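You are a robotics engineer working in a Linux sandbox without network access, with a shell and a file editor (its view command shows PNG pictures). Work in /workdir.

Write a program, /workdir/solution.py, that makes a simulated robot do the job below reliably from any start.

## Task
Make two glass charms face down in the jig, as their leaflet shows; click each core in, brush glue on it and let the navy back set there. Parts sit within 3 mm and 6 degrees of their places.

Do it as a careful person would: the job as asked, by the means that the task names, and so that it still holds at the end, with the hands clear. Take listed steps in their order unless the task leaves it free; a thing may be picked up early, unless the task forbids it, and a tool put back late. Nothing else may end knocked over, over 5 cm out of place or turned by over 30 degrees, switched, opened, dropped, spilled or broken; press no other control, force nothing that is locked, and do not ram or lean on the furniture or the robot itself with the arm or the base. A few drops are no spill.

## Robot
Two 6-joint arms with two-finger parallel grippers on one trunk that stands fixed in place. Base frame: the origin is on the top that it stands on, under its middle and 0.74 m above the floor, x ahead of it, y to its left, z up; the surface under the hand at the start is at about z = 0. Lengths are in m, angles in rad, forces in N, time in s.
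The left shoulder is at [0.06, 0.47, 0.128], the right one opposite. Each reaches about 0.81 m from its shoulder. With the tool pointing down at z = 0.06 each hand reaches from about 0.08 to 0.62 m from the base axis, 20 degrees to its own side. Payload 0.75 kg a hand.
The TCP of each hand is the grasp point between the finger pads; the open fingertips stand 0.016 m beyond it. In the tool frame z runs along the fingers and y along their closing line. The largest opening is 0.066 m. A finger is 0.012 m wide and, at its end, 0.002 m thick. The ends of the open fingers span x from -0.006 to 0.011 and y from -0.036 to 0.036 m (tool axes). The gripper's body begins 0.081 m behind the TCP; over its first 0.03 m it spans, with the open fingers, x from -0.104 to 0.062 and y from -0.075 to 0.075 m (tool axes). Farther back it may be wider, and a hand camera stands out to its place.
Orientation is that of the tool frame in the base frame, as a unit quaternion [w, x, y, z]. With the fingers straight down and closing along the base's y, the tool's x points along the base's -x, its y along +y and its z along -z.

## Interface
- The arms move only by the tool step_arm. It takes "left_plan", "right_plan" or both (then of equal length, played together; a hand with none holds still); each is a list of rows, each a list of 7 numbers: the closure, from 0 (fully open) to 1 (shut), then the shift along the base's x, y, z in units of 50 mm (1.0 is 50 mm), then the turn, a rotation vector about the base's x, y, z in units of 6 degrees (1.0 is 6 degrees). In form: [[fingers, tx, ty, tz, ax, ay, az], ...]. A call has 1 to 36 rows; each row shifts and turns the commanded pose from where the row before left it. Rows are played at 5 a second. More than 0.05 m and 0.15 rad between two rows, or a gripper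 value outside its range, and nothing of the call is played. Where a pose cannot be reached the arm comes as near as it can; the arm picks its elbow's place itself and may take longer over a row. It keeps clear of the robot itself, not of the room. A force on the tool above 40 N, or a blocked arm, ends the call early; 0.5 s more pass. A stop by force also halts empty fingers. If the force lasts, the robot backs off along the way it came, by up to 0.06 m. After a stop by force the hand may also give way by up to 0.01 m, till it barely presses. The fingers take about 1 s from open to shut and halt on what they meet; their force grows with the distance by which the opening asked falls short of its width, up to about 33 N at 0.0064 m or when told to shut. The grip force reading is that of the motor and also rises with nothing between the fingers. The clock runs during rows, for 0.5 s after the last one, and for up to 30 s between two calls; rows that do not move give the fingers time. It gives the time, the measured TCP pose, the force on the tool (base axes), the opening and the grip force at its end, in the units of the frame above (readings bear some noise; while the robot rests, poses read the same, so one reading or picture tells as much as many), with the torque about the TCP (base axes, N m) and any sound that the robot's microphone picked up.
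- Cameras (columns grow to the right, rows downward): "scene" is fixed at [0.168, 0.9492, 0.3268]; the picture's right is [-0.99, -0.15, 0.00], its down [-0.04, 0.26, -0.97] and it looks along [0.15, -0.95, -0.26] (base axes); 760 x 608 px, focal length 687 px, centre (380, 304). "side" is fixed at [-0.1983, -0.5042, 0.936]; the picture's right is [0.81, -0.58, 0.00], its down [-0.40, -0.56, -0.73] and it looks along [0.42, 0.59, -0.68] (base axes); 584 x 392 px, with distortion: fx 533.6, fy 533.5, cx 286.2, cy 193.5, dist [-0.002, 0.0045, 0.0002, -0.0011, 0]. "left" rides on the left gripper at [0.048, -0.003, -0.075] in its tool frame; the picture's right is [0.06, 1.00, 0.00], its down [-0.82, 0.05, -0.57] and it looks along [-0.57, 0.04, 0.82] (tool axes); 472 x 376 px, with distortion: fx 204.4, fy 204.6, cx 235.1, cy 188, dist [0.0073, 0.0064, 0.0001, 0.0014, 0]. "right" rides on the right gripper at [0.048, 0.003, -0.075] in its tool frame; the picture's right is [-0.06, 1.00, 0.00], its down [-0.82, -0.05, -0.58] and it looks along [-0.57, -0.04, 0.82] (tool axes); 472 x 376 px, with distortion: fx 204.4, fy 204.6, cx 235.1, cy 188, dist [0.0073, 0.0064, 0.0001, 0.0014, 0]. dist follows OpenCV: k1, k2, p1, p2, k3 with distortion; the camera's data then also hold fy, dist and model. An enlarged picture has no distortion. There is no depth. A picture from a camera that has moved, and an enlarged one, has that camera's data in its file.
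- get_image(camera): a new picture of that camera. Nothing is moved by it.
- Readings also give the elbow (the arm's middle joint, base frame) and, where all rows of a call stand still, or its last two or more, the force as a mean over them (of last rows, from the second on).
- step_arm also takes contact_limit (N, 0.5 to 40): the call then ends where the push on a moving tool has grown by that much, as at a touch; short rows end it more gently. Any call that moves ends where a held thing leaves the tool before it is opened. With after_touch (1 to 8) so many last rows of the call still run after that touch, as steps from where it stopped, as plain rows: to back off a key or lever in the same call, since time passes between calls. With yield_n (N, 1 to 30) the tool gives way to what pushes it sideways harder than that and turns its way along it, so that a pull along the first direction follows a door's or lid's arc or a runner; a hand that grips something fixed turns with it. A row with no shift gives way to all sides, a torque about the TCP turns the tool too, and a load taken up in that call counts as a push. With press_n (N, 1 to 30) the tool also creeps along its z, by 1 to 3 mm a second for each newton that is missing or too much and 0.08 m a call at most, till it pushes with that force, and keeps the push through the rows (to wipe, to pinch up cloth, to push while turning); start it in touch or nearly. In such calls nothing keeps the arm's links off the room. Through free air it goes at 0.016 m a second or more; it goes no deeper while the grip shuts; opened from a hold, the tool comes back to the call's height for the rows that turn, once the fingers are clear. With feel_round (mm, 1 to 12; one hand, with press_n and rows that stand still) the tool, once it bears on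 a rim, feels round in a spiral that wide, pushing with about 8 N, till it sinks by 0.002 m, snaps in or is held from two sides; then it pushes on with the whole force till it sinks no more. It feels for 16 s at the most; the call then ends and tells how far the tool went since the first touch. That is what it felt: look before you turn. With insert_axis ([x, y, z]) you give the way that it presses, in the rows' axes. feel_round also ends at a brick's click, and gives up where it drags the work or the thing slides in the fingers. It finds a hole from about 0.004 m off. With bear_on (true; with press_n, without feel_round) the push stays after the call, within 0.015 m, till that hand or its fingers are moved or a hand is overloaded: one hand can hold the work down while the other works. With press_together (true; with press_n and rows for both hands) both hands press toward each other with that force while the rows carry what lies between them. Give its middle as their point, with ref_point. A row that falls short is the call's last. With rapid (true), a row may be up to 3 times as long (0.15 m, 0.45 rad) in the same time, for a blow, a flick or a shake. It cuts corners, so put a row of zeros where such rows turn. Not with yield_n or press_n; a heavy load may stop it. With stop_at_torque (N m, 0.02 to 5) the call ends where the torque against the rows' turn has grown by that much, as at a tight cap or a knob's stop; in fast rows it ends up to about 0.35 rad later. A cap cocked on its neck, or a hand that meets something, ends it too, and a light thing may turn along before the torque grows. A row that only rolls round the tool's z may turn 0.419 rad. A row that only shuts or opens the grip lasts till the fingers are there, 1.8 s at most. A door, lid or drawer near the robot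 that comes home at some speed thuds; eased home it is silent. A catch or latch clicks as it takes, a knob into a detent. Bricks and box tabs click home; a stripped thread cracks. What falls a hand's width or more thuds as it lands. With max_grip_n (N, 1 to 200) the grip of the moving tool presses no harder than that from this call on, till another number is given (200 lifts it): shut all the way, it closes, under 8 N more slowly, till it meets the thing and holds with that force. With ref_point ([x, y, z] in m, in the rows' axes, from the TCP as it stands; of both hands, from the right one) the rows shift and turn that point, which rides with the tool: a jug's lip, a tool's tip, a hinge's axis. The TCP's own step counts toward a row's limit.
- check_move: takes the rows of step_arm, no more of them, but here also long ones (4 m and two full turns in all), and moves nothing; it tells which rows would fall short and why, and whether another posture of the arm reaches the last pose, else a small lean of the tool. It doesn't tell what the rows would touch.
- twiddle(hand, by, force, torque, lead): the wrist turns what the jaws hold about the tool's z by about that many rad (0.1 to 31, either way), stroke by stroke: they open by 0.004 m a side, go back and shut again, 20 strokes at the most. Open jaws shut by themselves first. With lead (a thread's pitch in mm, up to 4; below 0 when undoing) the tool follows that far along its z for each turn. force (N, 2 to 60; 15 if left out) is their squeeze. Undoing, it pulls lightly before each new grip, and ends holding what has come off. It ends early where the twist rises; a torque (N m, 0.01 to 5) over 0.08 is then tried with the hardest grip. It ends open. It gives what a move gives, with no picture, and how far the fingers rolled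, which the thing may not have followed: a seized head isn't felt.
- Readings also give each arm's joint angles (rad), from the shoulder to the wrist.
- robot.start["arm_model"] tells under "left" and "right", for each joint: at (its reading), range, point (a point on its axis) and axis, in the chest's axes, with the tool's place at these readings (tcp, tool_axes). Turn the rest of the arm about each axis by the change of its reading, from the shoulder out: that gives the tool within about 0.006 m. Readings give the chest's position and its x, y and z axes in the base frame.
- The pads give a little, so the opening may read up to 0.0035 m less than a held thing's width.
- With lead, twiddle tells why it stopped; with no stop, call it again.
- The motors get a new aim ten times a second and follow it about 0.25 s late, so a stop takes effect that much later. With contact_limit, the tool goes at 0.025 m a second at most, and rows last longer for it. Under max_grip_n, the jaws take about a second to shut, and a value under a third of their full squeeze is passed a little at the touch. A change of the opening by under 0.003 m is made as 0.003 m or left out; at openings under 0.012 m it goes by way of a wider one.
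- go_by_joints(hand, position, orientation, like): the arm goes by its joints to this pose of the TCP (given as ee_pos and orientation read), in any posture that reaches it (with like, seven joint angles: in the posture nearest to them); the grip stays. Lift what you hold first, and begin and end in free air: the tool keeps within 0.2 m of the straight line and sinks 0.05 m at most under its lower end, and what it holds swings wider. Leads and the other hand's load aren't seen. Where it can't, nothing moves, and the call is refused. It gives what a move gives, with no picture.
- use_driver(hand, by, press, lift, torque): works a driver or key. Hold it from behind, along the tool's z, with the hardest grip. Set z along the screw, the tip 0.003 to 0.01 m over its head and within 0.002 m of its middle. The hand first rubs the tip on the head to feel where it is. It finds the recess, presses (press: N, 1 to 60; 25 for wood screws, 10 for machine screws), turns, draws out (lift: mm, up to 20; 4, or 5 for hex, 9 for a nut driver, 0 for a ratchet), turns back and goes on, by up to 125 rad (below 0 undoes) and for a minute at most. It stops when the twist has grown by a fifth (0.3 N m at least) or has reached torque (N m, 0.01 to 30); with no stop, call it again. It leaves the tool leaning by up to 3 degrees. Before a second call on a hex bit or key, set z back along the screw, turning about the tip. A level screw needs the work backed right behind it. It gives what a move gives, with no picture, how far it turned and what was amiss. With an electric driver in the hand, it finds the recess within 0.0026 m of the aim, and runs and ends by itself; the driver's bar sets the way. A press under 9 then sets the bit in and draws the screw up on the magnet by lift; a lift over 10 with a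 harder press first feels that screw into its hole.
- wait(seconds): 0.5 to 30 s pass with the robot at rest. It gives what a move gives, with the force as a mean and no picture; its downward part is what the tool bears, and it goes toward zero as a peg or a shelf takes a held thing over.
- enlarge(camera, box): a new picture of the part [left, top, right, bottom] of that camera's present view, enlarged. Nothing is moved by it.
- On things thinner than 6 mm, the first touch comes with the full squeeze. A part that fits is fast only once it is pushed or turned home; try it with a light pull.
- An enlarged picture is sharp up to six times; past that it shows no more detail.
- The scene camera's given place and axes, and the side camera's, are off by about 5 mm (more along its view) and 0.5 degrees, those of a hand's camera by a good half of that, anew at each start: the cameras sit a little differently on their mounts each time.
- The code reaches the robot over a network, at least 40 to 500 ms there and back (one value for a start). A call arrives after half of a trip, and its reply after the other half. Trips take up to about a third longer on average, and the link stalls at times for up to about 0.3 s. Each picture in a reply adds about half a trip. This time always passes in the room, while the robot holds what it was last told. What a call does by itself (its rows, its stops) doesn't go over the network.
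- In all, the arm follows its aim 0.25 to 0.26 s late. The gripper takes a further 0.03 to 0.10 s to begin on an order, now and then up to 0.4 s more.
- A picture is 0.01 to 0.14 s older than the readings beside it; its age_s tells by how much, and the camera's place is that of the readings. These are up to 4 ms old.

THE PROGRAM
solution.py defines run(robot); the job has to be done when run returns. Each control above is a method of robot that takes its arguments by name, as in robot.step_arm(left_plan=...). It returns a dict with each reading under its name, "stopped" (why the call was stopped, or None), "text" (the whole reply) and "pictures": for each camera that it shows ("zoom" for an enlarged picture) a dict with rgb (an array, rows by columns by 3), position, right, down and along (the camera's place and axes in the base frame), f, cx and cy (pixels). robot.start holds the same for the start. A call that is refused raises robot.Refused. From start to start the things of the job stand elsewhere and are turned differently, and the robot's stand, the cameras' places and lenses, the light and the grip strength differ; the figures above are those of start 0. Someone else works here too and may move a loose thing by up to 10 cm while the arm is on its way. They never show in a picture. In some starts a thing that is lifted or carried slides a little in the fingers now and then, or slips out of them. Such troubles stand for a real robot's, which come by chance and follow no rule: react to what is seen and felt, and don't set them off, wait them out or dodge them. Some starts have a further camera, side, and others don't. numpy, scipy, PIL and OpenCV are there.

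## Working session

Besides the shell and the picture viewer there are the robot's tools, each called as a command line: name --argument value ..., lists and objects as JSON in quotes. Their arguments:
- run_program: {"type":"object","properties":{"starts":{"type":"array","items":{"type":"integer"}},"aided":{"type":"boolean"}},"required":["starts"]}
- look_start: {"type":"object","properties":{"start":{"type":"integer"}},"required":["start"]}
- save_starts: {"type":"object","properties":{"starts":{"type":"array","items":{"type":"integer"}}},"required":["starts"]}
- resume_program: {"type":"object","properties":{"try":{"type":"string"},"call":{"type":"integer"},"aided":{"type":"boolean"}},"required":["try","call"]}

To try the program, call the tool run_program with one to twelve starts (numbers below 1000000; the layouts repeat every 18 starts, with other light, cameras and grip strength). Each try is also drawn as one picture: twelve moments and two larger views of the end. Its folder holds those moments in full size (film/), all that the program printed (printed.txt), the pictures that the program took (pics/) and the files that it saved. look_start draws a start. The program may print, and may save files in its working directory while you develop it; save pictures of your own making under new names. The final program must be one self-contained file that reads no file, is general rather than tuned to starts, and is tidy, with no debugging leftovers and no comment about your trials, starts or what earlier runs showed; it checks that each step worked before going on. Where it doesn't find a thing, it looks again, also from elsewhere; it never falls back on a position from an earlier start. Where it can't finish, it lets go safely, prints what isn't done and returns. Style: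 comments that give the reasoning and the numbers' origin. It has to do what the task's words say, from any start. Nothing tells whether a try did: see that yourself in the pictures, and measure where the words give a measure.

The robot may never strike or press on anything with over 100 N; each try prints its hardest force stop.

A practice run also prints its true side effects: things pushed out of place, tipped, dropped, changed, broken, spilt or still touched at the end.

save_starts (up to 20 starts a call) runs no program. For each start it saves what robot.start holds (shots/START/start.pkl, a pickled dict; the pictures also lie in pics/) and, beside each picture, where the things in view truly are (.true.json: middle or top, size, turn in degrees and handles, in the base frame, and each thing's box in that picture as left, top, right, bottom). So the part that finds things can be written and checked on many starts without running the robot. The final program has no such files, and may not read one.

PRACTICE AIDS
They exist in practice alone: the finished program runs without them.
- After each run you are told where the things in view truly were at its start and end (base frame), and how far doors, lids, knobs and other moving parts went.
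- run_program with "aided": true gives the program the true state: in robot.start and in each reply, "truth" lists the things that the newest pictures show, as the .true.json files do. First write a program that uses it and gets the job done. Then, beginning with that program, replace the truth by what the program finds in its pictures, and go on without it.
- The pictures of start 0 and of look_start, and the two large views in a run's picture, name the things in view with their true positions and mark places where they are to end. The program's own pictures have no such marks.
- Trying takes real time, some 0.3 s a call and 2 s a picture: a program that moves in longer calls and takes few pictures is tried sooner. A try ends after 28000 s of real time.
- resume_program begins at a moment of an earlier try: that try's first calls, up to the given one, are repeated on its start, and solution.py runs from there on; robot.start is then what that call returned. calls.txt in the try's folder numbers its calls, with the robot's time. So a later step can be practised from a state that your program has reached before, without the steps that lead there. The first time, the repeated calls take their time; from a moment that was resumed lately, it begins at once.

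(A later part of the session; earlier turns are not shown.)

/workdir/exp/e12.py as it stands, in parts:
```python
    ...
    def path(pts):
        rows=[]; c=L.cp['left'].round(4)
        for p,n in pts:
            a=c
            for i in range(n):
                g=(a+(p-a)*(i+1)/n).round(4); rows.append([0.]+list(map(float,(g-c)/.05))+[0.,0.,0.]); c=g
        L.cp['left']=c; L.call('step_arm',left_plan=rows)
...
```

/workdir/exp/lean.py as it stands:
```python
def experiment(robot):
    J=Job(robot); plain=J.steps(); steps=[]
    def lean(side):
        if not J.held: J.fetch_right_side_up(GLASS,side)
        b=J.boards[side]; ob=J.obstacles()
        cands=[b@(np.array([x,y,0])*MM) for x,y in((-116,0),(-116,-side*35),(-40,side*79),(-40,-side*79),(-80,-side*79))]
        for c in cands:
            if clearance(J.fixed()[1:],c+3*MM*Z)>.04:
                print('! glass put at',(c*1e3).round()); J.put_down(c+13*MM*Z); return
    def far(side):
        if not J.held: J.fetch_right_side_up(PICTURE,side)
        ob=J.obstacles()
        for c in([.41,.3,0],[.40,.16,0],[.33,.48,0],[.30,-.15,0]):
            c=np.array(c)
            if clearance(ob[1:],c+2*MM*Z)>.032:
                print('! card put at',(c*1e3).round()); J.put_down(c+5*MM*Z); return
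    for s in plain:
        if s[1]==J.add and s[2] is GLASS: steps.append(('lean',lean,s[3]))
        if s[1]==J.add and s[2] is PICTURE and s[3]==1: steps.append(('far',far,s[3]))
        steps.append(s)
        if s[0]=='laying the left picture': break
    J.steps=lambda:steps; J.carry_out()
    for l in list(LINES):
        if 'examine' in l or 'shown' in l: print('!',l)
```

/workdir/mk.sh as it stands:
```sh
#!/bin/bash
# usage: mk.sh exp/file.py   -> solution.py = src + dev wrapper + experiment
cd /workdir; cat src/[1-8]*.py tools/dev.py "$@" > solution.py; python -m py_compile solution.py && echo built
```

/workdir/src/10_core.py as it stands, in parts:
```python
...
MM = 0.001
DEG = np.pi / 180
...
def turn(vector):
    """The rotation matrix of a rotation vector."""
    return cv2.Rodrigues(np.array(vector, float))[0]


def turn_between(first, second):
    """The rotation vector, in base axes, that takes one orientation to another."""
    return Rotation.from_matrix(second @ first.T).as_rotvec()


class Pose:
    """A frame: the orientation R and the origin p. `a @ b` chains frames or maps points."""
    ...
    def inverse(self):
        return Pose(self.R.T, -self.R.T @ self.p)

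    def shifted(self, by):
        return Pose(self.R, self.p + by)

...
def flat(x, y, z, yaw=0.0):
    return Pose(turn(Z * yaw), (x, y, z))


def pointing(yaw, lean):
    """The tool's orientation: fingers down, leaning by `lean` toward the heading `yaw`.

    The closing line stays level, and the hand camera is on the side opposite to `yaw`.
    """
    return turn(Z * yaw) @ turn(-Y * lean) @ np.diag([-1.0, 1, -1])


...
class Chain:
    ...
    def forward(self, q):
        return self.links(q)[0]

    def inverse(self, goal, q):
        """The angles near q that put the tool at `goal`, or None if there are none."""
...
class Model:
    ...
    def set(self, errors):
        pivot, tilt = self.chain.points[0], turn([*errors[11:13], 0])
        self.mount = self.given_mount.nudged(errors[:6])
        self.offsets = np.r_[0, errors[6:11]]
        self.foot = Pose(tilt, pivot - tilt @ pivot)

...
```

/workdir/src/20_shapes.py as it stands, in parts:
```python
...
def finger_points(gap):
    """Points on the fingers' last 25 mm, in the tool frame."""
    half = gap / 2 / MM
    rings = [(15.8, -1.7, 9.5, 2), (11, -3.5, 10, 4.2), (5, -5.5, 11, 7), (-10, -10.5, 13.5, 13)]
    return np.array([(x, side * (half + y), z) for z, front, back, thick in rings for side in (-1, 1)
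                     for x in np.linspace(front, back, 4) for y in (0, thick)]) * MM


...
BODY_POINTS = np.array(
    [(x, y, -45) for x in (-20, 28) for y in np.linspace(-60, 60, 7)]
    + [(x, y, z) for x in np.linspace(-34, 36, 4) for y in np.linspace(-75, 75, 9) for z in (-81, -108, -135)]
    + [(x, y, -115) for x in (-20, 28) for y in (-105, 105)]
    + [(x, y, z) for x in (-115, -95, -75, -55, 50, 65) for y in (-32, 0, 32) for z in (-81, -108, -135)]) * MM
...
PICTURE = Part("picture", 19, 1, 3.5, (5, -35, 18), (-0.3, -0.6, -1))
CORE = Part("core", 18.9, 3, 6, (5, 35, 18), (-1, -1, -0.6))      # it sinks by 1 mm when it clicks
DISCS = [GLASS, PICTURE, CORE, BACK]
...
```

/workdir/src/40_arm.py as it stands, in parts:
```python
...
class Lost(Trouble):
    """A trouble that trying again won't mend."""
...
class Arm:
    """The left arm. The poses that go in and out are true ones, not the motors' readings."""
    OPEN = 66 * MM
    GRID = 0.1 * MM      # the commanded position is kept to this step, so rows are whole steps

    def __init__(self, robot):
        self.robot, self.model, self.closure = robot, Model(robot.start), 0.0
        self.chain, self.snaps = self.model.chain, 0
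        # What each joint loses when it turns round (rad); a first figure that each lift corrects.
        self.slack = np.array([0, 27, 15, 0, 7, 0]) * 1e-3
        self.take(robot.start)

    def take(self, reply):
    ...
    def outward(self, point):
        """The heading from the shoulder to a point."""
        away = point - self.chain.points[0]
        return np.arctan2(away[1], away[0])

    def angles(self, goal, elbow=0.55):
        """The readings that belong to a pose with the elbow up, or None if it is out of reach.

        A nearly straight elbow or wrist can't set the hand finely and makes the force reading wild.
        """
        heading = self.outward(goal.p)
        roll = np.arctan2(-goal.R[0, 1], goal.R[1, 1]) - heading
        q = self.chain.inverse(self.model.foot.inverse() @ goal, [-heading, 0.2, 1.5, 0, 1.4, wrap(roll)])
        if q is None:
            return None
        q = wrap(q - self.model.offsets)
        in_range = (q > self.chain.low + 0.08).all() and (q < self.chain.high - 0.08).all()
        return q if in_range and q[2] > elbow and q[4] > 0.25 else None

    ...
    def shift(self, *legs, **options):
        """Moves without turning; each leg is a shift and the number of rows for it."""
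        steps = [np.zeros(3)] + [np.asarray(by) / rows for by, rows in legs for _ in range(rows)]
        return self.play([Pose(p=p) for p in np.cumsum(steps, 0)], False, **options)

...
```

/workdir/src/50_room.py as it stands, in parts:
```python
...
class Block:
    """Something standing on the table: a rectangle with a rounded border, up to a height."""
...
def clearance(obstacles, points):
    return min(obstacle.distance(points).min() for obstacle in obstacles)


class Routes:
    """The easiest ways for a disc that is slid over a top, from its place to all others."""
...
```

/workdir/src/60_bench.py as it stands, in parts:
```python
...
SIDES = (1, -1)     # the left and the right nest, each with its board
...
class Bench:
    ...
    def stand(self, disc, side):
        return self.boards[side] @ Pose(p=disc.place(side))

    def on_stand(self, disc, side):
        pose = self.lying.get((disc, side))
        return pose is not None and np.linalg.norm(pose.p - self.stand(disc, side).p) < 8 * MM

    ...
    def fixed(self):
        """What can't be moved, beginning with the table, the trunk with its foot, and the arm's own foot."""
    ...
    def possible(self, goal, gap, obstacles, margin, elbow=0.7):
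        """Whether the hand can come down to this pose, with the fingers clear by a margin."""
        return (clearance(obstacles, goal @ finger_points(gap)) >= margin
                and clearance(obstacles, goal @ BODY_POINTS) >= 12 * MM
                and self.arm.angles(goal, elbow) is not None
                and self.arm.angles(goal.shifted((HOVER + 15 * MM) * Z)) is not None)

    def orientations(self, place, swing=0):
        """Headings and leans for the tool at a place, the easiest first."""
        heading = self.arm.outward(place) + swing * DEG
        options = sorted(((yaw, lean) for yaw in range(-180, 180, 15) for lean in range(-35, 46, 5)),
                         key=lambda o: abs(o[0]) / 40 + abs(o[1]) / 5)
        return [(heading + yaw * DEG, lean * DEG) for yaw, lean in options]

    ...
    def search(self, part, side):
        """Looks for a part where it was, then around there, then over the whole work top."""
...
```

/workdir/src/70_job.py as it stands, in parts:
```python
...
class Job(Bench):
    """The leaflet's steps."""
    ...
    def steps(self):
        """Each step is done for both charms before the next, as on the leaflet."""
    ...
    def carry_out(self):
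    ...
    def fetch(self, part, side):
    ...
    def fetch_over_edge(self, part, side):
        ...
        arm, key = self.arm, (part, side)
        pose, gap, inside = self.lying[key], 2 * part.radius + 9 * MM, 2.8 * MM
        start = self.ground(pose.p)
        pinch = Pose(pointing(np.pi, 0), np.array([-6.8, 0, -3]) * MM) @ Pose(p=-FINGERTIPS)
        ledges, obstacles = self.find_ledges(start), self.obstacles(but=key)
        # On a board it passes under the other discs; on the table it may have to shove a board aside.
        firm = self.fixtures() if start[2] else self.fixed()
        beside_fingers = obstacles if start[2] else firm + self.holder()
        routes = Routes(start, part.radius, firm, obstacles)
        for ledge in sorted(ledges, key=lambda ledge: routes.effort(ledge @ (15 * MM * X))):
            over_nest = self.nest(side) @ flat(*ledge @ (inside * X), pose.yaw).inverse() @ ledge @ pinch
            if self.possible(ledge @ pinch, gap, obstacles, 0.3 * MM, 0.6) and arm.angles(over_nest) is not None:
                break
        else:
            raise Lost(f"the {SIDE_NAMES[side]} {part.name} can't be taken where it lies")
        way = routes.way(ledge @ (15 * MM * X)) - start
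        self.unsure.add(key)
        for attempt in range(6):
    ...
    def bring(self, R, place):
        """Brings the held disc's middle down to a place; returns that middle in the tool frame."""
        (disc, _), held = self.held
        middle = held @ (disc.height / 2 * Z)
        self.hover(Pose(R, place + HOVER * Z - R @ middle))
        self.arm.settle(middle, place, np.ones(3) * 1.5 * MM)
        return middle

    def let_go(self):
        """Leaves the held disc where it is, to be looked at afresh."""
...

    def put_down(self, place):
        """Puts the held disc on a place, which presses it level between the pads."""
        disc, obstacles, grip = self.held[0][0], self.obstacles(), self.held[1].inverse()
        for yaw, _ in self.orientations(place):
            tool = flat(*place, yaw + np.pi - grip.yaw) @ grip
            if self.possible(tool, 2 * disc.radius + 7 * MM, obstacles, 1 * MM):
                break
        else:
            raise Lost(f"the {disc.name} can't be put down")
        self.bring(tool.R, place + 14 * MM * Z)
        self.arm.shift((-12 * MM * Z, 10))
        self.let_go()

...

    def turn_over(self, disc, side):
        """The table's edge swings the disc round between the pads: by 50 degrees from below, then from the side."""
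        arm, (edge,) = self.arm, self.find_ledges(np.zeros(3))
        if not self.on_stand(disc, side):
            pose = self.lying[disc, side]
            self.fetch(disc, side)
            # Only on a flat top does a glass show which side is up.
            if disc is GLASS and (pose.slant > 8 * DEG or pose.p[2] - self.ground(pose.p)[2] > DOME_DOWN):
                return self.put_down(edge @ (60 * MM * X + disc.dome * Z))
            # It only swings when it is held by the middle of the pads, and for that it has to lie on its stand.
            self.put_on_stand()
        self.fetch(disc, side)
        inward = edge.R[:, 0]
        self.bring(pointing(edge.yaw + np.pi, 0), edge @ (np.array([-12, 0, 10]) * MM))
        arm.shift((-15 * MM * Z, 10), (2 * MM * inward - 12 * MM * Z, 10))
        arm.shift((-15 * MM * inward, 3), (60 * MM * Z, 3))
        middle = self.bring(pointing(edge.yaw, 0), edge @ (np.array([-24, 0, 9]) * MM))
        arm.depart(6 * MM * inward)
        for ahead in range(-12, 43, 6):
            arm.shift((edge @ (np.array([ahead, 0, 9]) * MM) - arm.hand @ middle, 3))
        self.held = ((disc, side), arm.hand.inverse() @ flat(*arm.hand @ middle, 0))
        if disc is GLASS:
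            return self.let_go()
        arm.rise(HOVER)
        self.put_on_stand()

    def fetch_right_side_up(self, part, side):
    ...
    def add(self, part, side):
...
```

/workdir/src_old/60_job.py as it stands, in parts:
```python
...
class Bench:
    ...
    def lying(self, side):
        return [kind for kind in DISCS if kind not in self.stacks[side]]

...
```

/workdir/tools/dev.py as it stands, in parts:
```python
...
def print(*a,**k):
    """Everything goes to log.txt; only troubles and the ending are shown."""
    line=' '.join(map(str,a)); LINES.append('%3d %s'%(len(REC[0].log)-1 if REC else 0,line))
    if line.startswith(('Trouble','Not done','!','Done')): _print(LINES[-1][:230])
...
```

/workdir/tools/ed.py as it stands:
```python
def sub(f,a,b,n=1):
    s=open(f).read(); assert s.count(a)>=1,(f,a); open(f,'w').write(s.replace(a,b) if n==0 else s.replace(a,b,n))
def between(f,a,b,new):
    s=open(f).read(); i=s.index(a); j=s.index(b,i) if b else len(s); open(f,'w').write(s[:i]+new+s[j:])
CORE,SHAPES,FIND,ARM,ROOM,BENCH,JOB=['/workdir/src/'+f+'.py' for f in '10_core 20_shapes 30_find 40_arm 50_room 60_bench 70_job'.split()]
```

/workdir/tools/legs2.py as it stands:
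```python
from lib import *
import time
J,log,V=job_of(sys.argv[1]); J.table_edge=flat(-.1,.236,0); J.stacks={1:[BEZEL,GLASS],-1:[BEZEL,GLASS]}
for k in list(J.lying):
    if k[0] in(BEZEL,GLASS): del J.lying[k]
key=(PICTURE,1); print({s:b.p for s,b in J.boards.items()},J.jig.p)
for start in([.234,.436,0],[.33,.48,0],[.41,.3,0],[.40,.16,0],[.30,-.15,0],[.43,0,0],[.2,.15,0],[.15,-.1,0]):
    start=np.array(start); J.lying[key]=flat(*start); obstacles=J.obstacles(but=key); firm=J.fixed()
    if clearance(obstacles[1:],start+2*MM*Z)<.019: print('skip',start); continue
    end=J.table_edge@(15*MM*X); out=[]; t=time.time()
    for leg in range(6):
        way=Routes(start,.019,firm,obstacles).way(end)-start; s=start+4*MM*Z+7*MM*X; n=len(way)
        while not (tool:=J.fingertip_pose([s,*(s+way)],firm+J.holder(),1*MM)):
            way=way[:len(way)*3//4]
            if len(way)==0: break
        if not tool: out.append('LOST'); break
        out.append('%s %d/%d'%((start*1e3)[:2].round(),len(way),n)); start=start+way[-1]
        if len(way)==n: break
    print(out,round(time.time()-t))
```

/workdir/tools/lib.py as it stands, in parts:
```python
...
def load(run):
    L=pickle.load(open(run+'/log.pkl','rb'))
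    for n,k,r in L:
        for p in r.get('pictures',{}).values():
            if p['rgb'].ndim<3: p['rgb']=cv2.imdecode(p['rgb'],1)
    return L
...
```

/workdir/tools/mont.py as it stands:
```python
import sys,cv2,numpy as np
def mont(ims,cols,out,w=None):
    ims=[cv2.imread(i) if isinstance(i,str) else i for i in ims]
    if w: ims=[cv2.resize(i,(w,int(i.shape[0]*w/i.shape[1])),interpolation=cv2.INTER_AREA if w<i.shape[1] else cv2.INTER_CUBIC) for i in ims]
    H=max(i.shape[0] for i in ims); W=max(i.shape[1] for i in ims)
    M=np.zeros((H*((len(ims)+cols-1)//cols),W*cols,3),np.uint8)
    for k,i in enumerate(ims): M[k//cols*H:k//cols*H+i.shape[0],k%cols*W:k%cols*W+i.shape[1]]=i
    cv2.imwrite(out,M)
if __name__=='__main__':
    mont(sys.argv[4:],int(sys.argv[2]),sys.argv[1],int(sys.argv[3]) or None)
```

run_program --starts '[45,35,3]' --aided true

```text
start 45: the program ran to its end; ended at 1572 s after 601 calls; force stops 0; side effects: glass charm picture is still touched; picture: runs/088_start45/film.png
truly, at the start (base frame, m): brass bezel middle [0.415, 0.097, 0.004], turned 91.0 degrees; glass cabochon middle [0.17, 0.351, 0.018], turned -77.0 degrees; picture disc middle [0.264, 0.3, 0.019], turned -77.0 degrees; navy card back middle [0.334, 0.316, 0.019], turned -77.0 degrees; brass bezel middle [0.2, 0.191, 0.004], turned 62.0 degrees; glass cabochon middle [0.235, -0.08, 0.018], turned -83.0 degrees; picture disc middle [0.306, -0.001, 0.019], turned -83.0 degrees; navy card back middle [0.378, 0.008, 0.019], turned -83.0 degrees; inked core middle [0.248, 0.369, 0.02], turned -77.0 degrees; inked core middle [0.315, -0.071, 0.02], turned -83.0 degrees; album page middle [0.375, -0.463, 0.017], turned -90.0 degrees; album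 page middle [0.375, -0.551, 0.017], turned -90.0 degrees; album front cover middle [0.375, -0.375, 0.018], turned -90.0 degrees; album leaflet middle [0.559, -0.375, 0.133], turned -90.0 degrees; page board middle [0.375, -0.375, 0.008], turned -90.0 degrees; nut board middle [0.245, -0.525, 0.004], turned -90.0 degrees
truly, at the end (base frame, m): brass bezel middle [0.295, 0.12, 0.024], turned -94.0 degrees; glass cabochon middle [0.284, 0.2, 0.02], turned -63.0 degrees; picture disc middle [0.172, 0.411, 0.001], turned -76.0 degrees; navy card back middle [0.334, 0.316, 0.019], turned -77.0 degrees; brass bezel middle [0.294, 0.2, 0.024], turned -91.0 degrees; glass cabochon middle [0.286, 0.12, 0.02], turned -56.0 degrees; picture disc middle [0.307, -0.001, 0.019], turned -83.0 degrees; navy card back middle [0.378, 0.008, 0.019], turned -83.0 degrees; inked core middle [0.248, 0.369, 0.02], turned -77.0 degrees; inked core middle [0.315, -0.07, 0.02], turned -83.0 degrees; left layer board middle [0.251, 0.333, 0.009], turned -77.0 degrees; sample charm middle [0.321, 0.385, 0.014], turned -77.0 degrees; album page middle [0.375, -0.463, 0.017], turned -90.0 degrees; album page middle [0.375, -0.551, 0.017], turned -90.0 degrees; album front cover middle [0.375, -0.375, 0.018], turned -90.0 degrees; album leaflet middle [0.559, -0.375, 0.133], turned -90.0 degrees
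106 ! glass put at [144. 308.   0.]
175 Trouble: the held thing has left the fingers.
179 Trouble: the left glass isn't in the bezel.
329 ! glass put at [197. -49.   0.]
377 Trouble: the held thing has left the fingers.
435 ! card put at [410. 300.   0.]
485 Trouble: the picture has only come part of the way to the edge.
518 Trouble: the arm would meet the robot's body.
519 Trouble: the arm would meet the robot's body.
562 Trouble: the arm would meet the robot's body.
563 Trouble: the arm would meet the robot's body.
580 Trouble: the arm would meet the robot's body.
581 Trouble: the arm would meet the robot's body.
598 Trouble: the arm would meet the robot's body.
599 Trouble: the arm would meet the robot's body.
599 Not done, because the arm would meet the robot's body: laying the left picture.
601 !  42   examine bezel [214.04 188.13   0.08] 0 0.92 
601 !  72   examine bezel [430.34  98.59   0.29] 0 0.96 
601 ! 119   examine glass [140.5  306.26   8.08] 22 0.99 flipped
601 ! 140   examine glass [125.35 304.83   6.91] 1 0.88 
601 ! 164   examine glass [-41.46 235.07   6.67] 1 0.92 
601 ! 183   examine glass [305.08 167.67  23.05] 24 0.44 flipped
601 ! 201   examine glass [292.17 117.28   2.4 ] 6 0.72 flipped
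601 ! 205   examine glass [345.72  95.85   7.9 ] 20 0.96 flipped
601 ! 230   examine glass [-40.57 232.35   1.86] 1 0.92 flipped
601 ! 254   examine glass [177.14 352.28  18.94] 0 1.0 flipped
601 ! 293   examine glass [-60.34 233.39   6.3 ] 1 0.96 
601 ! 342   examine glass [192.28 -52.13   6.66] 15 1.0 flipped
601 ! 366   examine glass [-41.33 235.74   6.69] 1 0.91 
601 ! 384   examine glass [106.52 217.1   18.1 ] 13 0.03 flipped
601 ! 402   examine glass [ 50.62 234.85   6.44] 1 0.9 
601 ! 448   examine picture [410.77 299.32   0.99] 1 1.0 
601 ! 503   examine picture [241.51 431.61   1.39] 1 1.0 
601 ! 525   examine picture [241.84 428.13  16.92] 25 0.14 
601 ! 543   examine picture [181.12 347.65  -6.9 ] 9 0.82 
601 ! 547   examine picture [253.8  370.02  21.63] 2 1.0 
601 ! 551   examine picture [180.52 415.63   1.21] 0 1.0 
601 ! 569   examine picture [179.19 413.75   1.43] 0 1.0 
601 ! 587   examine picture [178.15 412.96   1.47] 0 1.0

start 35: the program ran to its end; ended at 275 s after 114 calls; force stops 0; side effects: none; picture: runs/088_start35/film.png
truly, at the start (base frame, m): brass bezel middle [0.403, 0.135, 0.004], turned -157.0 degrees; glass cabochon middle [0.208, 0.437, 0.018], turned -81.0 degrees; picture disc middle [0.298, 0.381, 0.019], turned -81.0 degrees; navy card back middle [0.369, 0.393, 0.019], turned -81.0 degrees; brass bezel middle [0.118, 0.194, 0.004], turned 43.0 degrees; glass cabochon middle [0.268, -0.091, 0.018], turned -88.0 degrees; picture disc middle [0.345, -0.018, 0.019], turned -88.0 degrees; navy card back middle [0.417, -0.016, 0.019], turned -88.0 degrees; inked core middle [0.287, 0.45, 0.02], turned -81.0 degrees; inked core middle [0.348, -0.088, 0.02], turned -88.0 degrees; album page middle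 [0.375, -0.463, 0.017], turned -90.0 degrees; album page middle [0.375, -0.551, 0.017], turned -90.0 degrees; album front cover middle [0.375, -0.375, 0.018], turned -90.0 degrees; album leaflet middle [0.559, -0.375, 0.133], turned -90.0 degrees; page board middle [0.375, -0.375, 0.008], turned -90.0 degrees; nut board middle [0.245, -0.525, 0.004], turned -90.0 degrees
truly, at the end (base frame, m): brass bezel middle [0.294, 0.12, 0.024], turned -92.0 degrees; glass cabochon middle [0.208, 0.436, 0.018], turned -82.0 degrees; picture disc middle [0.298, 0.381, 0.019], turned -81.0 degrees; navy card back middle [0.369, 0.393, 0.019], turned -81.0 degrees; brass bezel middle [0.294, 0.199, 0.024], turned -90.0 degrees; glass cabochon middle [0.268, -0.091, 0.018], turned -88.0 degrees; picture disc middle [0.345, -0.018, 0.019], turned -88.0 degrees; navy card back middle [0.417, -0.016, 0.019], turned -88.0 degrees; inked core middle [0.287, 0.45, 0.02], turned -81.0 degrees; inked core middle [0.348, -0.088, 0.02], turned -88.0 degrees; left layer board middle [0.288, 0.415, 0.009], turned -81.0 degrees; album page middle [0.375, -0.463, 0.017], turned -90.0 degrees; sample charm middle [0.36, 0.463, 0.014], turned -81.0 degrees; album page middle [0.375, -0.551, 0.017], turned -90.0 degrees; album front cover middle [0.375, -0.375, 0.018], turned -90.0 degrees; album leaflet middle [0.559, -0.375, 0.133], turned -90.0 degrees
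109 ! glass put at [181. 400.   0.]
109 Not done, because the glass can't be put down: lean, laying the left glass, lean, laying the right glass, far, laying the left picture.
114 !  42   examine bezel [134.85 190.18   0.41] 0 0.91 
114 !  70   examine bezel [410.9  150.83   0.03] 0 0.97

start 3: the program ran to its end; ended at 1080 s after 403 calls; force stops 0; side effects: none; picture: runs/088_start3/film.png
truly, at the start (base frame, m): brass bezel middle [0.108, 0.164, 0.004], turned -178.0 degrees; glass cabochon middle [0.207, 0.392, 0.018], turned -69.0 degrees; picture disc middle [0.307, 0.355, 0.019], turned -69.0 degrees; navy card back middle [0.374, 0.381, 0.019], turned -69.0 degrees; brass bezel middle [0.411, 0.147, 0.004], turned -1.0 degrees; glass cabochon middle [0.235, -0.088, 0.018], turned -74.0 degrees; picture disc middle [0.293, 0.002, 0.019], turned -74.0 degrees; navy card back middle [0.362, 0.021, 0.019], turned -74.0 degrees; inked core middle [0.281, 0.421, 0.02], turned -69.0 degrees; inked core middle [0.312, -0.066, 0.02], turned -74.0 degrees; album page middle [0.375, -0.463, 0.017], turned -90.0 degrees; album page middle [0.375, -0.551, 0.017], turned -90.0 degrees; album front cover middle [0.375, -0.375, 0.018], turned -90.0 degrees; album leaflet middle [0.559, -0.375, 0.133], turned -90.0 degrees; page board middle [0.375, -0.375, 0.008], turned -90.0 degrees; nut board middle [0.245, -0.525, 0.004], turned -90.0 degrees
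truly, at the end (base frame, m): brass bezel middle [0.294, 0.2, 0.024], turned -90.0 degrees; glass cabochon middle [0.284, 0.2, 0.02], turned -89.0 degrees; picture disc middle [0.307, 0.355, 0.019], turned -69.0 degrees; navy card back middle [0.374, 0.381, 0.019], turned -69.0 degrees; brass bezel middle [0.295, 0.119, 0.024], turned -91.0 degrees; glass cabochon middle [-0.048, 0.235, 0.004], turned -178.0 degrees; picture disc middle [0.293, 0.003, 0.019], turned -74.0 degrees; navy card back middle [0.363, 0.022, 0.019], turned -74.0 degrees; inked core middle [0.281, 0.421, 0.02], turned -69.0 degrees; inked core middle [0.312, -0.065, 0.02], turned -74.0 degrees; album page middle [0.375, -0.463, 0.017], turned -90.0 degrees; album page middle [0.375, -0.551, 0.017], turned -90.0 degrees; album front cover middle [0.375, -0.375, 0.018], turned -90.0 degrees; album leaflet middle [0.559, -0.375, 0.133], turned -90.0 degrees; page board middle [0.375, -0.375, 0.008], turned -90.0 degrees; nut board middle [0.245, -0.525, 0.004], turned -90.0 degrees
113 ! glass put at [178. 345.   0.]
189 ! glass put at [183. -65.   0.]
190 Trouble: the held thing has left the fingers.
202 Trouble: the right glass isn't where it was.
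247 ! glass put at [183. -65.   0.]
248 Trouble: the held thing has left the fingers.
303 Trouble: a place is out of reach.
304 ! glass put at [183. -63.   0.]
332 Trouble: the held thing has left the fingers.
378 Trouble: the fingers didn't close on the glass.
396 Trouble: a place is out of reach.
397 Trouble: a place is out of reach.
397 Trouble: a place is out of reach.
397 Trouble: a place is out of reach.
397 Trouble: a place is out of reach.
397 Trouble: a place is out of reach.
397 Trouble: a place is out of reach.
397 Not done, because a place is out of reach: laying the right glass, far, laying the left picture.
403 !  42   examine bezel [104.93 173.96  -0.27] 0 0.91 
403 !  70   examine bezel [408.23 138.08  -0.08] 0 0.99 
403 ! 126   examine glass [174.01 341.91   6.97] 14 0.99 flipped
403 ! 150   examine glass [-48.06 232.37   6.12] 0 0.98 
403 ! 196   examine glass [181.67 -80.08   6.56] 33 0.93 flipped
403 ! 207   examine glass [181.32 -80.21   6.68] 13 0.93 flipped
403 ! 235   examine glass [-49.95 236.15   5.84] 1 0.99 
403 ! 254   examine glass [199.43 -26.79  10.87] 27 0.12 flipped
403 ! 272   examine glass [230.8  -93.09  -0.22] 3 0.58 flipped
403 ! 276   examine glass [237.92 -89.68   0.27] 10 0.41 flipped
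403 ! 280   examine glass [232.06 -86.78   8.05] 20 0.36 flipped
403 ! 284   examine glass [231.11 -92.43  -0.47] 11 0.44 flipped
403 ! 290   examine glass [167.92  46.41   1.19] 1 0.95 flipped
403 ! 319   examine glass [180.88 -62.03   6.21] 15 1.0 flipped
403 ! 339   examine glass [180.93 -61.     6.01] 15 1.0 flipped
403 ! 368   examine glass [-48.66 233.44   1.54] 0 0.97 flipped
403 ! 385   examine glass [-49.11 233.39   1.55] 1 0.97 flipped
```

```bash
cd /workdir && sed -n '/^448/,$p' runs/088_start45/log.txt | cut -c1-170 | head -90; echo ------; sed -n '/^339/,$p' runs/088_start3/log.txt | cut -c1-170 | head -50; python - <<'EOF'
import sys; sys.path.insert(0,'tools')
from lib import *
L=load('runs/088_start45')
for i in (517,518,519,562,563):
    print(i,L[i][0],L[i][2]['text'][:600].replace('\n',' | '))
EOF
```

```text
448   examine picture [410.77 299.32   0.99] 1 1.0 
452   table edge [-100.    234.05    0.  ] 0 0.89
459   slide from [ 0.37 -0.75 -3.56] by [-169.94  133.28    0.  ]
460    slid [ 0.71 -3.97 -0.39] -0.4
461    slid [ 0.36 -2.83 -0.08] -0.0
462    slid [-0.86  0.07 -0.06] -0.0
463    slid [0.03 0.44 0.05] -0.0
464    slid [ 1.07 -0.12 -0.03] 0.1
465    slid [-0.26  0.16 -0.01] 0.2
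466    slid [-0.13  0.44  0.11] 0.2
467    slid [0.25 0.25 0.15] -0.0
468    slid [0.17 0.45 0.18] -0.0
469    slid [ 0.46 -0.25  0.21] -0.0
470    slid [0.38 0.26 0.25] 0.1
471    slid [0.52 0.59 0.19] 0.1
472    slid [0.95 1.56 0.25] 0.1
473    slid [0.73 1.81 0.09] 0.0
474    slid [0.28 3.34 0.12] 0.2
475    slid [0.56 1.19 0.31] -0.2
476    slid [ 0.09 -0.56  0.12] -0.3
477    slid [-0.39  0.11  0.32] -0.1
478    slid [-0.18 -0.33  0.32] -0.1
479    slid [ 0.99 -0.66  0.34] 0.5
480    slid [ 0.45 -0.62  0.26] -0.2
481    slid [ 0.49 -0.02  0.17] -0.2
482    slid [3.4  0.28 0.48] -0.1
483    slid [ 0.5  -0.27  0.19] 0.4
484    back by [7.38 0.57 0.  ] now [-0.43 -0.28  0.17]
485 Trouble: the picture has only come part of the way to the edge.
498 board 1 [-0.07 -0.15  0.  ] 0
498 board -1 [-0.09 -0.14  0.  ] 0
503   examine picture [241.51 431.61   1.39] 1 1.0 
505   table edge [-100.    236.05    0.  ] 0 0.88
512   slide from [-1.46  0.12 -2.54] by [-326.77 -195.68    0.  ]
513    slid [ 2.83  2.   -0.47] -0.3
514    slid [-0.42  0.07 -0.2 ] -0.2
515    slid [-0.39  0.06 -0.51] -0.1
516    slid [-0.58 -0.41 -0.13] -0.0
517    slid [ 1.07 -0.18 -0.05] 0.1
518 Trouble: the arm would meet the robot's body.
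519 Trouble: the arm would meet the robot's body.
525   examine picture [241.84 428.13  16.92] 25 0.14 
537 board 1 [-0.09  0.21  0.  ] 0
537 board -1 [-0.02  0.18 -0.  ] 0
539   ring [176.37 352.33  11.  ] 0.73
543   examine picture [181.12 347.65  -6.9 ] 9 0.82 
543   ring [263.17 365.63   3.  ] 0.64
547   examine picture [253.8  370.02  21.63] 2 1.0 
547   ring [180.57 416.03   3.  ] 0.52
551   examine picture [180.52 415.63   1.21] 0 1.0 
553   table edge [-100.    233.05    0.  ] 0 0.87
560   slide from [-0.58 -0.2  -2.5 ] by [-265.54 -182.61    0.  ]
561    slid [ 2.49 -0.12  0.01] -0.0
562 Trouble: the arm would meet the robot's body.
563 Trouble: the arm would meet the robot's body.
569   examine picture [179.19 413.75   1.43] 0 1.0 
571   table edge [-100.    233.05    0.  ] 0 0.89
578   slide from [-0.59 -0.18 -2.46] by [-264.22 -180.74    0.  ]
579    slid [ 3.15 -0.14  0.02] -0.1
580 Trouble: the arm would meet the robot's body.
581 Trouble: the arm would meet the robot's body.
587   examine picture [178.15 412.96   1.47] 0 1.0 
589   table edge [-100.    233.05    0.  ] 0 0.88
596   slide from [-0.66  0.95 -2.42] by [-263.19 -179.96    0.  ]
597    slid [ 3.87 -0.64  0.11] -0.4
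598 Trouble: the arm would meet the robot's body.
599 Trouble: the arm would meet the robot's body.
599 Not done, because the arm would meet the robot's body: laying the left picture.
601 On leaving, the arm would meet the robot's body.
601 !  42   examine bezel [214.04 188.13   0.08] 0 0.92 
601 !  72   examine bezel [430.34  98.59   0.29] 0 0.96 
601 ! 119   examine glass [140.5  306.26   8.08] 22 0.99 flipped
601 ! 140   examine glass [125.35 304.83   6.91] 1 0.88 
601 ! 164   examine glass [-41.46 235.07   6.67] 1 0.92 
601 ! 183   examine glass [305.08 167.67  23.05] 24 0.44 flipped
601 ! 201   examine glass [292.17 117.28   2.4 ] 6 0.72 flipped
601 ! 205   examine glass [345.72  95.85   7.9 ] 20 0.96 flipped
601 ! 230   examine glass [-40.57 232.35   1.86] 1 0.92 flipped
601 ! 254   examine glass [177.14 352.28  18.94] 0 1.0 flipped
601 ! 293   examine glass [-60.34 233.39   6.3 ] 1 0.96 
601 ! 342   examine glass [192.28 -52.13   6.66] 15 1.0 flipped
601 ! 366   examine glass [-41.33 235.74   6.69] 1 0.91 
601 ! 384   examine glass [106.52 217.1   18.1 ] 13 0.03 flipped
601 ! 402   examine glass [ 50.62 234.85   6.44] 1 0.9 
601 ! 448   examine picture [410.77 299.32   0.99] 1 1.0 
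601 ! 503   examine picture [241.51 431.61   1.39] 1 1.0 
601 ! 525   examine picture [241.84 428.13  16.92] 25 0.14 
601 ! 543   examine picture [181.12 347.65  -6.9 ] 9 0.82 
601 ! 547   examine picture [253.8  370.02  21.63] 2 1.0 
601 ! 551   examine picture [180.52 415.63   1.21] 0 1.0 
------
339   examine glass [180.93 -61.     6.01] 15 1.0 flipped
341   table edge [-108.   232.9    0. ] 0 0.9
346 glass -1 [-0.44  0.02  1.29] 0.89 yaw 14 lean 15
352    pick [ 0.47 -0.43  0.29]
368   examine glass [-48.66 233.44   1.54] 0 0.97 flipped
370   table edge [-108.   232.9    0. ] 0 0.9
374 glass -1 [0.51 0.14 1.01] 0.83 yaw -169 lean 0
377    pick [0.06 0.38 0.37]
378 Trouble: the fingers didn't close on the glass.
385   examine glass [-49.11 233.39   1.55] 1 0.97 flipped
387   table edge [-108.   232.9    0. ] 0 0.9
391 glass -1 [0.41 0.49 0.7 ] 0.85 yaw -133 lean 0
394    pick [0.14 0.27 0.47]
396 Trouble: a place is out of reach.
397 Trouble: a place is out of reach.
397 Trouble: a place is out of reach.
397 Trouble: a place is out of reach.
397 Trouble: a place is out of reach.
397 Trouble: a place is out of reach.
397 Trouble: a place is out of reach.
397 Not done, because a place is out of reach: laying the right glass, far, laying the left picture.
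403 !  42   examine bezel [104.93 173.96  -0.27] 0 0.91 
403 !  70   examine bezel [408.23 138.08  -0.08] 0 0.99 
403 ! 126   examine glass [174.01 341.91   6.97] 14 0.99 flipped
403 ! 150   examine glass [-48.06 232.37   6.12] 0 0.98 
403 ! 196   examine glass [181.67 -80.08   6.56] 33 0.93 flipped
403 ! 207   examine glass [181.32 -80.21   6.68] 13 0.93 flipped
403 ! 235   examine glass [-49.95 236.15   5.84] 1 0.99 
403 ! 254   examine glass [199.43 -26.79  10.87] 27 0.12 flipped
403 ! 272   examine glass [230.8  -93.09  -0.22] 3 0.58 flipped
403 ! 276   examine glass [237.92 -89.68   0.27] 10 0.41 flipped
403 ! 280   examine glass [232.06 -86.78   8.05] 20 0.36 flipped
403 ! 284   examine glass [231.11 -92.43  -0.47] 11 0.44 flipped
403 ! 290   examine glass [167.92  46.41   1.19] 1 0.95 flipped
403 ! 319   examine glass [180.88 -62.03   6.21] 15 1.0 flipped
403 ! 339   examine glass [180.93 -61.     6.01] 15 1.0 flipped
403 ! 368   examine glass [-48.66 233.44   1.54] 0 0.97 flipped
403 ! 385   examine glass [-49.11 233.39   1.55] 1 0.97 flipped
517 step_arm time: 1366.8 | left_ee_pos: [0.1874, 0.4151, 0.0188] | left_orientation: [-0.26, 0.343, 0.898, 0.091] | left_contact_force: [12.3, -3.0, 2.0] | left_ft_torque: [0.21, 0.12, -0.15] | left_finger_gap: 0.0182 | left_gripper_force: 0.1 | left_joint angles: [0.534, 0.005, 0.0, 2.489, -0.094, 1.199, -0.138] | left_elbow: [0.1131, 0.4389, 0.4281] | right_ee_pos: [0.3959, -0.4701, 0.2047] | right_orientation: [-0.007, -0.002, 1.0, -0.002] | right_contact_force: [-0.4, -0.3, -0.5] | right_ft_torque: [0.02, -0.03, -0.02] | right_finger_gap: 0.0661 | right_gripper_force: 0.0 | right_joint angles: [0.002, -0.065, 0.0, 1.724, -0.003, 1
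518 step_arm time: 1368.7 | left_ee_pos: [0.176, 0.4115, 0.0187] | left_orientation: [-0.259, 0.342, 0.899, 0.09] | left_contact_force: [12.2, -3.7, 2.5] | left_ft_torque: [0.19, 0.11, -0.1] | left_finger_gap: 0.0182 | left_gripper_force: 0.1 | left_joint angles: [0.569, -0.017, 0.0, 2.519, -0.072, 1.194, -0.113] | left_elbow: [0.1059, 0.441, 0.4291] | left hand out of reach, approached as far as the arm can: row 5 (row 5: the arm would meet the robot's body; short by 0.002 m and 0.0 rad) | right_ee_pos: [0.3959, -0.4701, 0.2047] | right_orientation: [-0.007, -0.002, 1.0, -0.002] | right_contact_force: [-0.6, 1.0, 1.6] | right_ft_t
519 step_arm time: 1370.5 | left_ee_pos: [0.1741, 0.4104, 0.0336] | left_orientation: [-0.252, 0.34, 0.902, 0.085] | left_contact_force: [-0.4, 1.7, -8.8] | left_ft_torque: [-0.14, -0.21, -0.02] | left_finger_gap: 0.0182 | left_gripper_force: 0.0 | left_joint angles: [0.572, -0.086, 0.0, 2.513, -0.061, 1.251, -0.113] | left_elbow: [0.088, 0.4521, 0.4319] | left hand out of reach, approached as far as the arm can: row 5 (row 5: the arm would meet the robot's body; short by 0.005 m and 0.0 rad) | right_ee_pos: [0.3959, -0.4701, 0.2047] | right_orientation: [-0.007, -0.002, 1.0, -0.002] | right_contact_force: [-0.2, -0.9, -0.4] | righ
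562 step_arm time: 1467.1 | left_ee_pos: [0.1763, 0.4114, 0.0187] | left_orientation: [-0.258, 0.321, 0.908, 0.081] | left_contact_force: [12.2, -3.9, 4.2] | left_ft_torque: [0.07, -0.05, -0.11] | left_finger_gap: 0.0171 | left_gripper_force: 0.1 | left_joint angles: [0.546, -0.019, 0.0, 2.519, -0.056, 1.19, -0.098] | left_elbow: [0.1059, 0.4421, 0.4289] | left hand out of reach, approached as far as the arm can: row 1 (row 1: the arm would meet the robot's body; short by 0.001 m and 0.0 rad) | right_ee_pos: [0.3959, -0.4701, 0.2047] | right_orientation: [-0.007, -0.002, 1.0, -0.002] | right_contact_force: [0.5, -0.5, 0.3] | right_
563 step_arm time: 1469.0 | left_ee_pos: [0.1726, 0.411, 0.0311] | left_orientation: [-0.257, 0.319, 0.909, 0.079] | left_contact_force: [0.3, 1.9, -8.1] | left_ft_torque: [-0.15, -0.22, -0.04] | left_finger_gap: 0.0168 | left_gripper_force: 0.1 | left_joint angles: [0.552, -0.075, 0.0, 2.517, -0.045, 1.243, -0.098] | left_elbow: [0.0911, 0.451, 0.432] | left hand out of reach, approached as far as the arm can: row 5 (row 5: the arm would meet the robot's body; short by 0.006 m and 0.0 rad) | right_ee_pos: [0.3959, -0.4701, 0.2047] | right_orientation: [-0.007, -0.002, 1.0, -0.002] | right_contact_force: [1.2, 0.6, -0.2] | right_ft
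```

```bash
cd /workdir && cat > exp/selfhit.py <<'EOF'
def experiment(robot):
    J=Job(robot); arm=J.arm; sh=arm.chain.points[0]
    for head in (-30,-60):
      for dyaw,lean in ((0,-35),(0,-20),(0,0),(90,0),(90,-20),(90,20),(180,35),(180,20),(-90,0)):
        out=[]
        for z in (.02,.07):
            R=pointing((head+dyaw)*DEG,lean*DEG); u=turn(Z*head*DEG)@X
            now=arm.chain.forward(arm.q); P=[now]+[Pose(R,sh*[1,1,0]+r*u+z*Z) for r in np.arange(.26,.099,-.005)]
            rows=[[0,*((b.p-a.p)/.05),*(turn_between(a.R,b.R)/(6*DEG))] for a,b in zip(P,P[1:])]
            try: t=robot.check_move(left_plan=np.array(rows).tolist())['text']
            except Exception as e: t=str(e)
            import re
            m=re.search(r'row (\d+): ([^;]*)',t)
            if not m: out.append(t[:150]); continue
            k=int(m[1]); p=P[k]; q=arm.angles(p); body=np.vstack([finger_points(.066),BODY_POINTS])
            out.append('z%d r%d %s el %s cl %d/%d'%(z*1e3,np.linalg.norm((p.p-sh)[:2])*1e3,m[2][-14:],None if q is None else q[[1,2,4]].round(2),clearance(J.fixed()[3:4],p@BODY_POINTS)*1e3,clearance(J.fixed()[3:4],p@finger_points(.018))*1e3))
        print('!',head,dyaw,lean,out)
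EOF
./mk.sh exp/selfhit.py
```

```text
built
```

run_program --starts '[45]' --aided true

```text
start 45: the program ran to its end; ended at 13 s after 36 calls; force stops 0; side effects: none; picture: runs/089_start45/film.png
truly, at the start (base frame, m): brass bezel middle [0.415, 0.097, 0.004], turned 91.0 degrees; glass cabochon middle [0.17, 0.351, 0.018], turned -77.0 degrees; picture disc middle [0.264, 0.3, 0.019], turned -77.0 degrees; navy card back middle [0.334, 0.316, 0.019], turned -77.0 degrees; brass bezel middle [0.2, 0.191, 0.004], turned 62.0 degrees; glass cabochon middle [0.235, -0.08, 0.018], turned -83.0 degrees; picture disc middle [0.306, -0.001, 0.019], turned -83.0 degrees; navy card back middle [0.378, 0.008, 0.019], turned -83.0 degrees; inked core middle [0.248, 0.369, 0.02], turned -77.0 degrees; inked core middle [0.315, -0.071, 0.02], turned -83.0 degrees; album page middle [0.375, -0.463, 0.017], turned -90.0 degrees; album page middle [0.375, -0.551, 0.017], turned -90.0 degrees; album front cover middle [0.375, -0.375, 0.018], turned -90.0 degrees; album leaflet middle [0.559, -0.375, 0.133], turned -90.0 degrees; page board middle [0.375, -0.375, 0.008], turned -90.0 degrees; nut board middle [0.245, -0.525, 0.004], turned -90.0 degrees
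truly, at the end (base frame, m): brass bezel middle [0.415, 0.097, 0.004], turned 91.0 degrees; glass cabochon middle [0.17, 0.351, 0.018], turned -77.0 degrees; picture disc middle [0.264, 0.3, 0.019], turned -77.0 degrees; navy card back middle [0.334, 0.316, 0.019], turned -77.0 degrees; brass bezel middle [0.2, 0.191, 0.004], turned 62.0 degrees; glass cabochon middle [0.235, -0.08, 0.018], turned -83.0 degrees; picture disc middle [0.306, -0.001, 0.019], turned -83.0 degrees; navy card back middle [0.378, 0.008, 0.019], turned -83.0 degrees; inked core middle [0.248, 0.369, 0.02], turned -77.0 degrees; inked core middle [0.315, -0.071, 0.02], turned -83.0 degrees; album page middle [0.375, -0.463, 0.017], turned -90.0 degrees; album page middle [0.375, -0.551, 0.017], turned -90.0 degrees; album front cover middle [0.375, -0.375, 0.018], turned -90.0 degrees; album leaflet middle [0.559, -0.375, 0.133], turned -90.0 degrees; page board middle [0.375, -0.375, 0.008], turned -90.0 degrees; nut board middle [0.245, -0.525, 0.004], turned -90.0 degrees
  2 ! -30 0 -35 ["z20 r114 e robot's body el [-0.01  2.54  1.23] cl 24/14", "z70 r124 e robot's body el [-0.14  2.44  1.45] cl 34/24"]
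  4 ! -30 0 -20 ["z20 r114 e robot's body el [-0.24  2.67  1.07] cl -2/17", "z70 r119 e robot's body el [-0.39  2.56  1.32] cl 2/22"]
  6 ! -30 0 0 ["z20 r129 e robot's body el [-0.51  2.81  0.85] cl -19/32", "z70 r119 e robot's body el [-0.72  2.71  1.15] cl -18/22"]
  8 ! -30 90 0 ["z20 r174 e robot's body el [-0.32  2.67  0.79] cl -11/69", "z70 r159 e robot's body el [-0.54  2.62  1.06] cl 1/54"]
 10 ! -30 90 -20 ["z20 r174 e robot's body el [-0.23  2.65  0.89] cl -12/69", "z70 r159 e robot's body el [-0.45  2.61  1.15] cl 1/54"]
 12 ! -30 90 20 ["z20 r174 e robot's body el [-0.23  2.65  0.89] cl -11/69", "z70 r159 e robot's body el [-0.45  2.61  1.15] cl 1/54"]
 14 ! -30 180 35 ['z20 r260  the shoulder) el None cl 128/165', 'z70 r260  the shoulder) el None cl 128/165']
 16 ! -30 180 20 ['z20 r260  the shoulder) el None cl 95/169', 'z70 r260  the shoulder) el None cl 95/169']
 18 ! -30 -90 0 ["z20 r174 e robot's body el [-0.32  2.67  0.79] cl -11/69", "z70 r159 e robot's body el [-0.53  2.62  1.06] cl 1/54"]
 20 ! -60 0 -35 ["z20 r114 e robot's body el [-0.01  2.54  1.23] cl 24/14", "z70 r124 e robot's body el [-0.14  2.44  1.45] cl 34/24"]
 22 ! -60 0 -20 ["z20 r114 e robot's body el [-0.24  2.67  1.07] cl -2/17", "z70 r119 e robot's body el [-0.39  2.56  1.32] cl 2/22"]
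 24 ! -60 0 0 ["z20 r134 e robot's body el [-0.49  2.79  0.84] cl -14/37", "z70 r119 e robot's body el [-0.72  2.71  1.15] cl -18/22"]
 26 ! -60 90 0 ["z20 r169 e robot's body el [-0.34  2.69  0.79] cl -15/64", "z70 r154 e robot's body el [-0.56  2.63  1.07] cl -3/49"]
 28 ! -60 90 -20 ["z20 r169 e robot's body el [-0.24  2.67  0.9 ] cl -17/64", "z70 r154 e robot's body el [-0.46  2.62  1.16] cl -3/49"]
 30 ! -60 90 20 ["z20 r164 e robot's body el [-0.26  2.68  0.9 ] cl -20/59", "z70 r149 e robot's body el [-0.48  2.63  1.17] cl -8/44"]
 32 ! -60 180 35 ['z20 r260  the shoulder) el None cl 128/165', 'z70 r260  the shoulder) el None cl 128/165']
 34 ! -60 180 20 ['z20 r260  the shoulder) el None cl 95/169', 'z70 r260  the shoulder) el None cl 95/169']
 36 ! -60 -90 0 ["z20 r169 e robot's body el [-0.34  2.69  0.79] cl -15/64", "z70 r154 e robot's body el [-0.56  2.63  1.07] cl -3/49"]
```

```bash
cd /workdir && cat > tools/e_fix90.py <<'EOF'
from ed import *
sub(ARM,'''        A nearly straight elbow or wrist can't set the hand finely and makes the force reading wild.
        """
        heading = self.outward(goal.p)
''','''        A nearly straight elbow or wrist can't set the hand finely and makes the force reading wild.
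        """
        if np.linalg.norm((goal.p - self.chain.points[0])[:2]) < self.NEAREST:
            return None
        heading = self.outward(goal.p)
''')
sub(ARM,'''    OPEN = 66 * MM
''','''    OPEN = 66 * MM
    NEAREST = 0.128      # to the arm's own foot that the robot lets the TCP come
''')
sub(JOB,'''        routes = Routes(start, part.radius, firm, obstacles)
''','''        too_near = Block(flat(*arm.chain.points[0][:2], 0), (0, 0), arm.NEAREST / MM - 8, 10)
        routes = Routes(start, part.radius, firm + [too_near], obstacles)
''')
between(JOB,'    def put_down(self','    def turn_over','''    def put_down(self, places):
        """Puts the held disc on the first of these places that it can; that presses it level between the pads."""
        disc, obstacles, grip = self.held[0][0], self.obstacles(), self.held[1].inverse()
        for place in places:
            for yaw, _ in self.orientations(place):
                tool = flat(*place, yaw + np.pi - grip.yaw) @ grip
                if all(self.possible(tool.shifted(z * Z), 2 * disc.radius + 7 * MM, obstacles, MM) for z in (0, 0.014)):
                    self.bring(tool.R, place + 14 * MM * Z)
                    self.arm.shift((-12 * MM * Z, 10))
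                    return self.let_go()
        raise Lost(f"the {disc.name} can't be put down")

    def put_on_stand(self):
        """Its own stand may be out of reach with this grip; then the nearest empty one will do."""
        own = self.stand(*self.held[0]).p
        empty = [top for top in self.stand_tops()
                 if all(np.linalg.norm(pose.p - top) > 35 * MM for pose in self.lying.values())]
        self.put_down(sorted(empty, key=lambda top: np.linalg.norm(top - own)))

''')
sub(JOB,'''        if not self.on_stand(disc, side):
            pose = self.lying[disc, side]
            self.fetch(disc, side)
''','''        pose = self.lying[disc, side]
        if np.linalg.norm(self.stand_tops() - pose.p, axis=1).min() > 8 * MM:
            self.fetch(disc, side)
''')
sub(JOB,'return self.put_down(edge @ (60 * MM * X + disc.dome * Z))','return self.put_down([edge @ (inside * MM * X + disc.dome * Z) for inside in (60, 110)])')
sub(JOB,'and for that it has to lie on its stand.','and for that it has to lie on a stand.')
sub(BENCH,'''    def on_stand(self''','''    def stand_tops(self):
        return np.array([self.stand(disc, side).p for disc in DISCS for side in SIDES])

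    def on_stand(self''')
EOF
python tools/e_fix90.py; sed -i 's/J.put_down(c+13\*MM\*Z)/J.put_down([c+13*MM*Z])/; s/J.put_down(c+5\*MM\*Z)/J.put_down([c+5*MM*Z])/' exp/lean.py
sed -i 's/way=Routes(start,.019,firm,obstacles)/way=Routes(start,.019,firm+[Block(flat(*J.arm.chain.points[0][:2],0),(0,0),120,10)],obstacles)/; s/out.append(.%s %d\/%d.%((start\*1e3)\[:2\].round(),len(way),n));/out.append("%s %d\/%d minclear %d"%(((start+np.vstack([way[:1]*0,way[::6]]))*1e3)[:,:2].round().astype(int).tolist(),len(way),n,clearance(obstacles[1:],start+way+2*MM*Z)*1e3));/' tools/legs2.py; python tools/legs2.py 087_start45
```

```text
{1: array([0.26, 0.33, 0.  ]), -1: array([ 0.31, -0.03,  0.  ])} [0.29 0.16 0.  ]
['[[234, 436], [244, 434], [316, 457], [388, 424], [406, 352], [403, 280], [358, 208], [358, 136], [346, 66], [274, 39], [202, 91], [130, 163], [58, 233], [-14, 235], [-85, 236]] 79/79 minclear 3'] 1
['[[330, 480], [340, 472], [406, 400], [406, 328], [382, 256], [358, 184], [358, 112], [322, 52], [250, 55], [178, 115], [106, 187], [34, 235], [-38, 235]] 71/71 minclear 3'] 1
['[[410, 300], [406, 292], [358, 220], [358, 148], [356, 76], [286, 37], [214, 79], [142, 151], [70, 223], [-2, 235], [-74, 235]] 56/56 minclear 3'] 1
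['[[400, 160], [388, 148], [356, 76], [286, 37], [214, 79], [142, 151], [70, 223], [-2, 235], [-74, 235]] 44/44 minclear 3'] 1
['[[300, -150], [292, -140], [220, -119], [175, -68]] 13/46 minclear 2', '[[175, -68], [175, -56], [169, 16], [154, 88], [82, 160], [10, 231], [-62, 235]] 33/33 minclear 26'] 11
skip [0.43 0.   0.  ]
['[[200, 150], [190, 160], [118, 231], [46, 235], [-26, 235]] 24/24 minclear 43'] 1
['[[150, -100], [160, -92], [172, -20], [175, 52], [118, 124], [46, 196], [-26, 235]] 36/36 minclear 26'] 1
```

```bash
cd /workdir && cat > exp/lean.py <<'EOF'
def experiment(robot):
    J=Job(robot); plain=J.steps(); steps=[]; done=set()
    def far(side):
        if 'far' in done: return
        if not J.held: J.fetch_right_side_up(PICTURE,side)
        ob=J.obstacles(); done.add('far')
        for c in([.41,.3,0],[.40,.16,0],[.33,.48,0],[.30,-.15,0]):
            c=np.array(c)
            if clearance(ob[1:],c+2*MM*Z)>.032:
                print('! card put at',(c*1e3).round()); J.put_down([c+5*MM*Z]); return
    def flip(part,side):
        if (part,side) in done: return
        done.add((part,side)); J.turn_over(part,side); print('! flipped on purpose',part.name,(J.lying[part,side].p*1e3).round())
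    for s in plain:
        if s[1]==J.add and s[2] is PICTURE and s[3]==1: steps.append(('far',far,s[3]))
        if s[1]==J.add and s[2] in(PICTURE,CORE) and s[3]==-1: steps.append(('flip',flip,s[2],s[3]))
        steps.append(s)
        if s[0]=='clicking the right core in': break
    J.steps=lambda:steps; J.carry_out()
    for l in list(LINES):
        if ('examine' in l and 'bezel' not in l) or 'shown' in l: print('!',l)
EOF
./mk.sh exp/lean.py
```

```text
built
```

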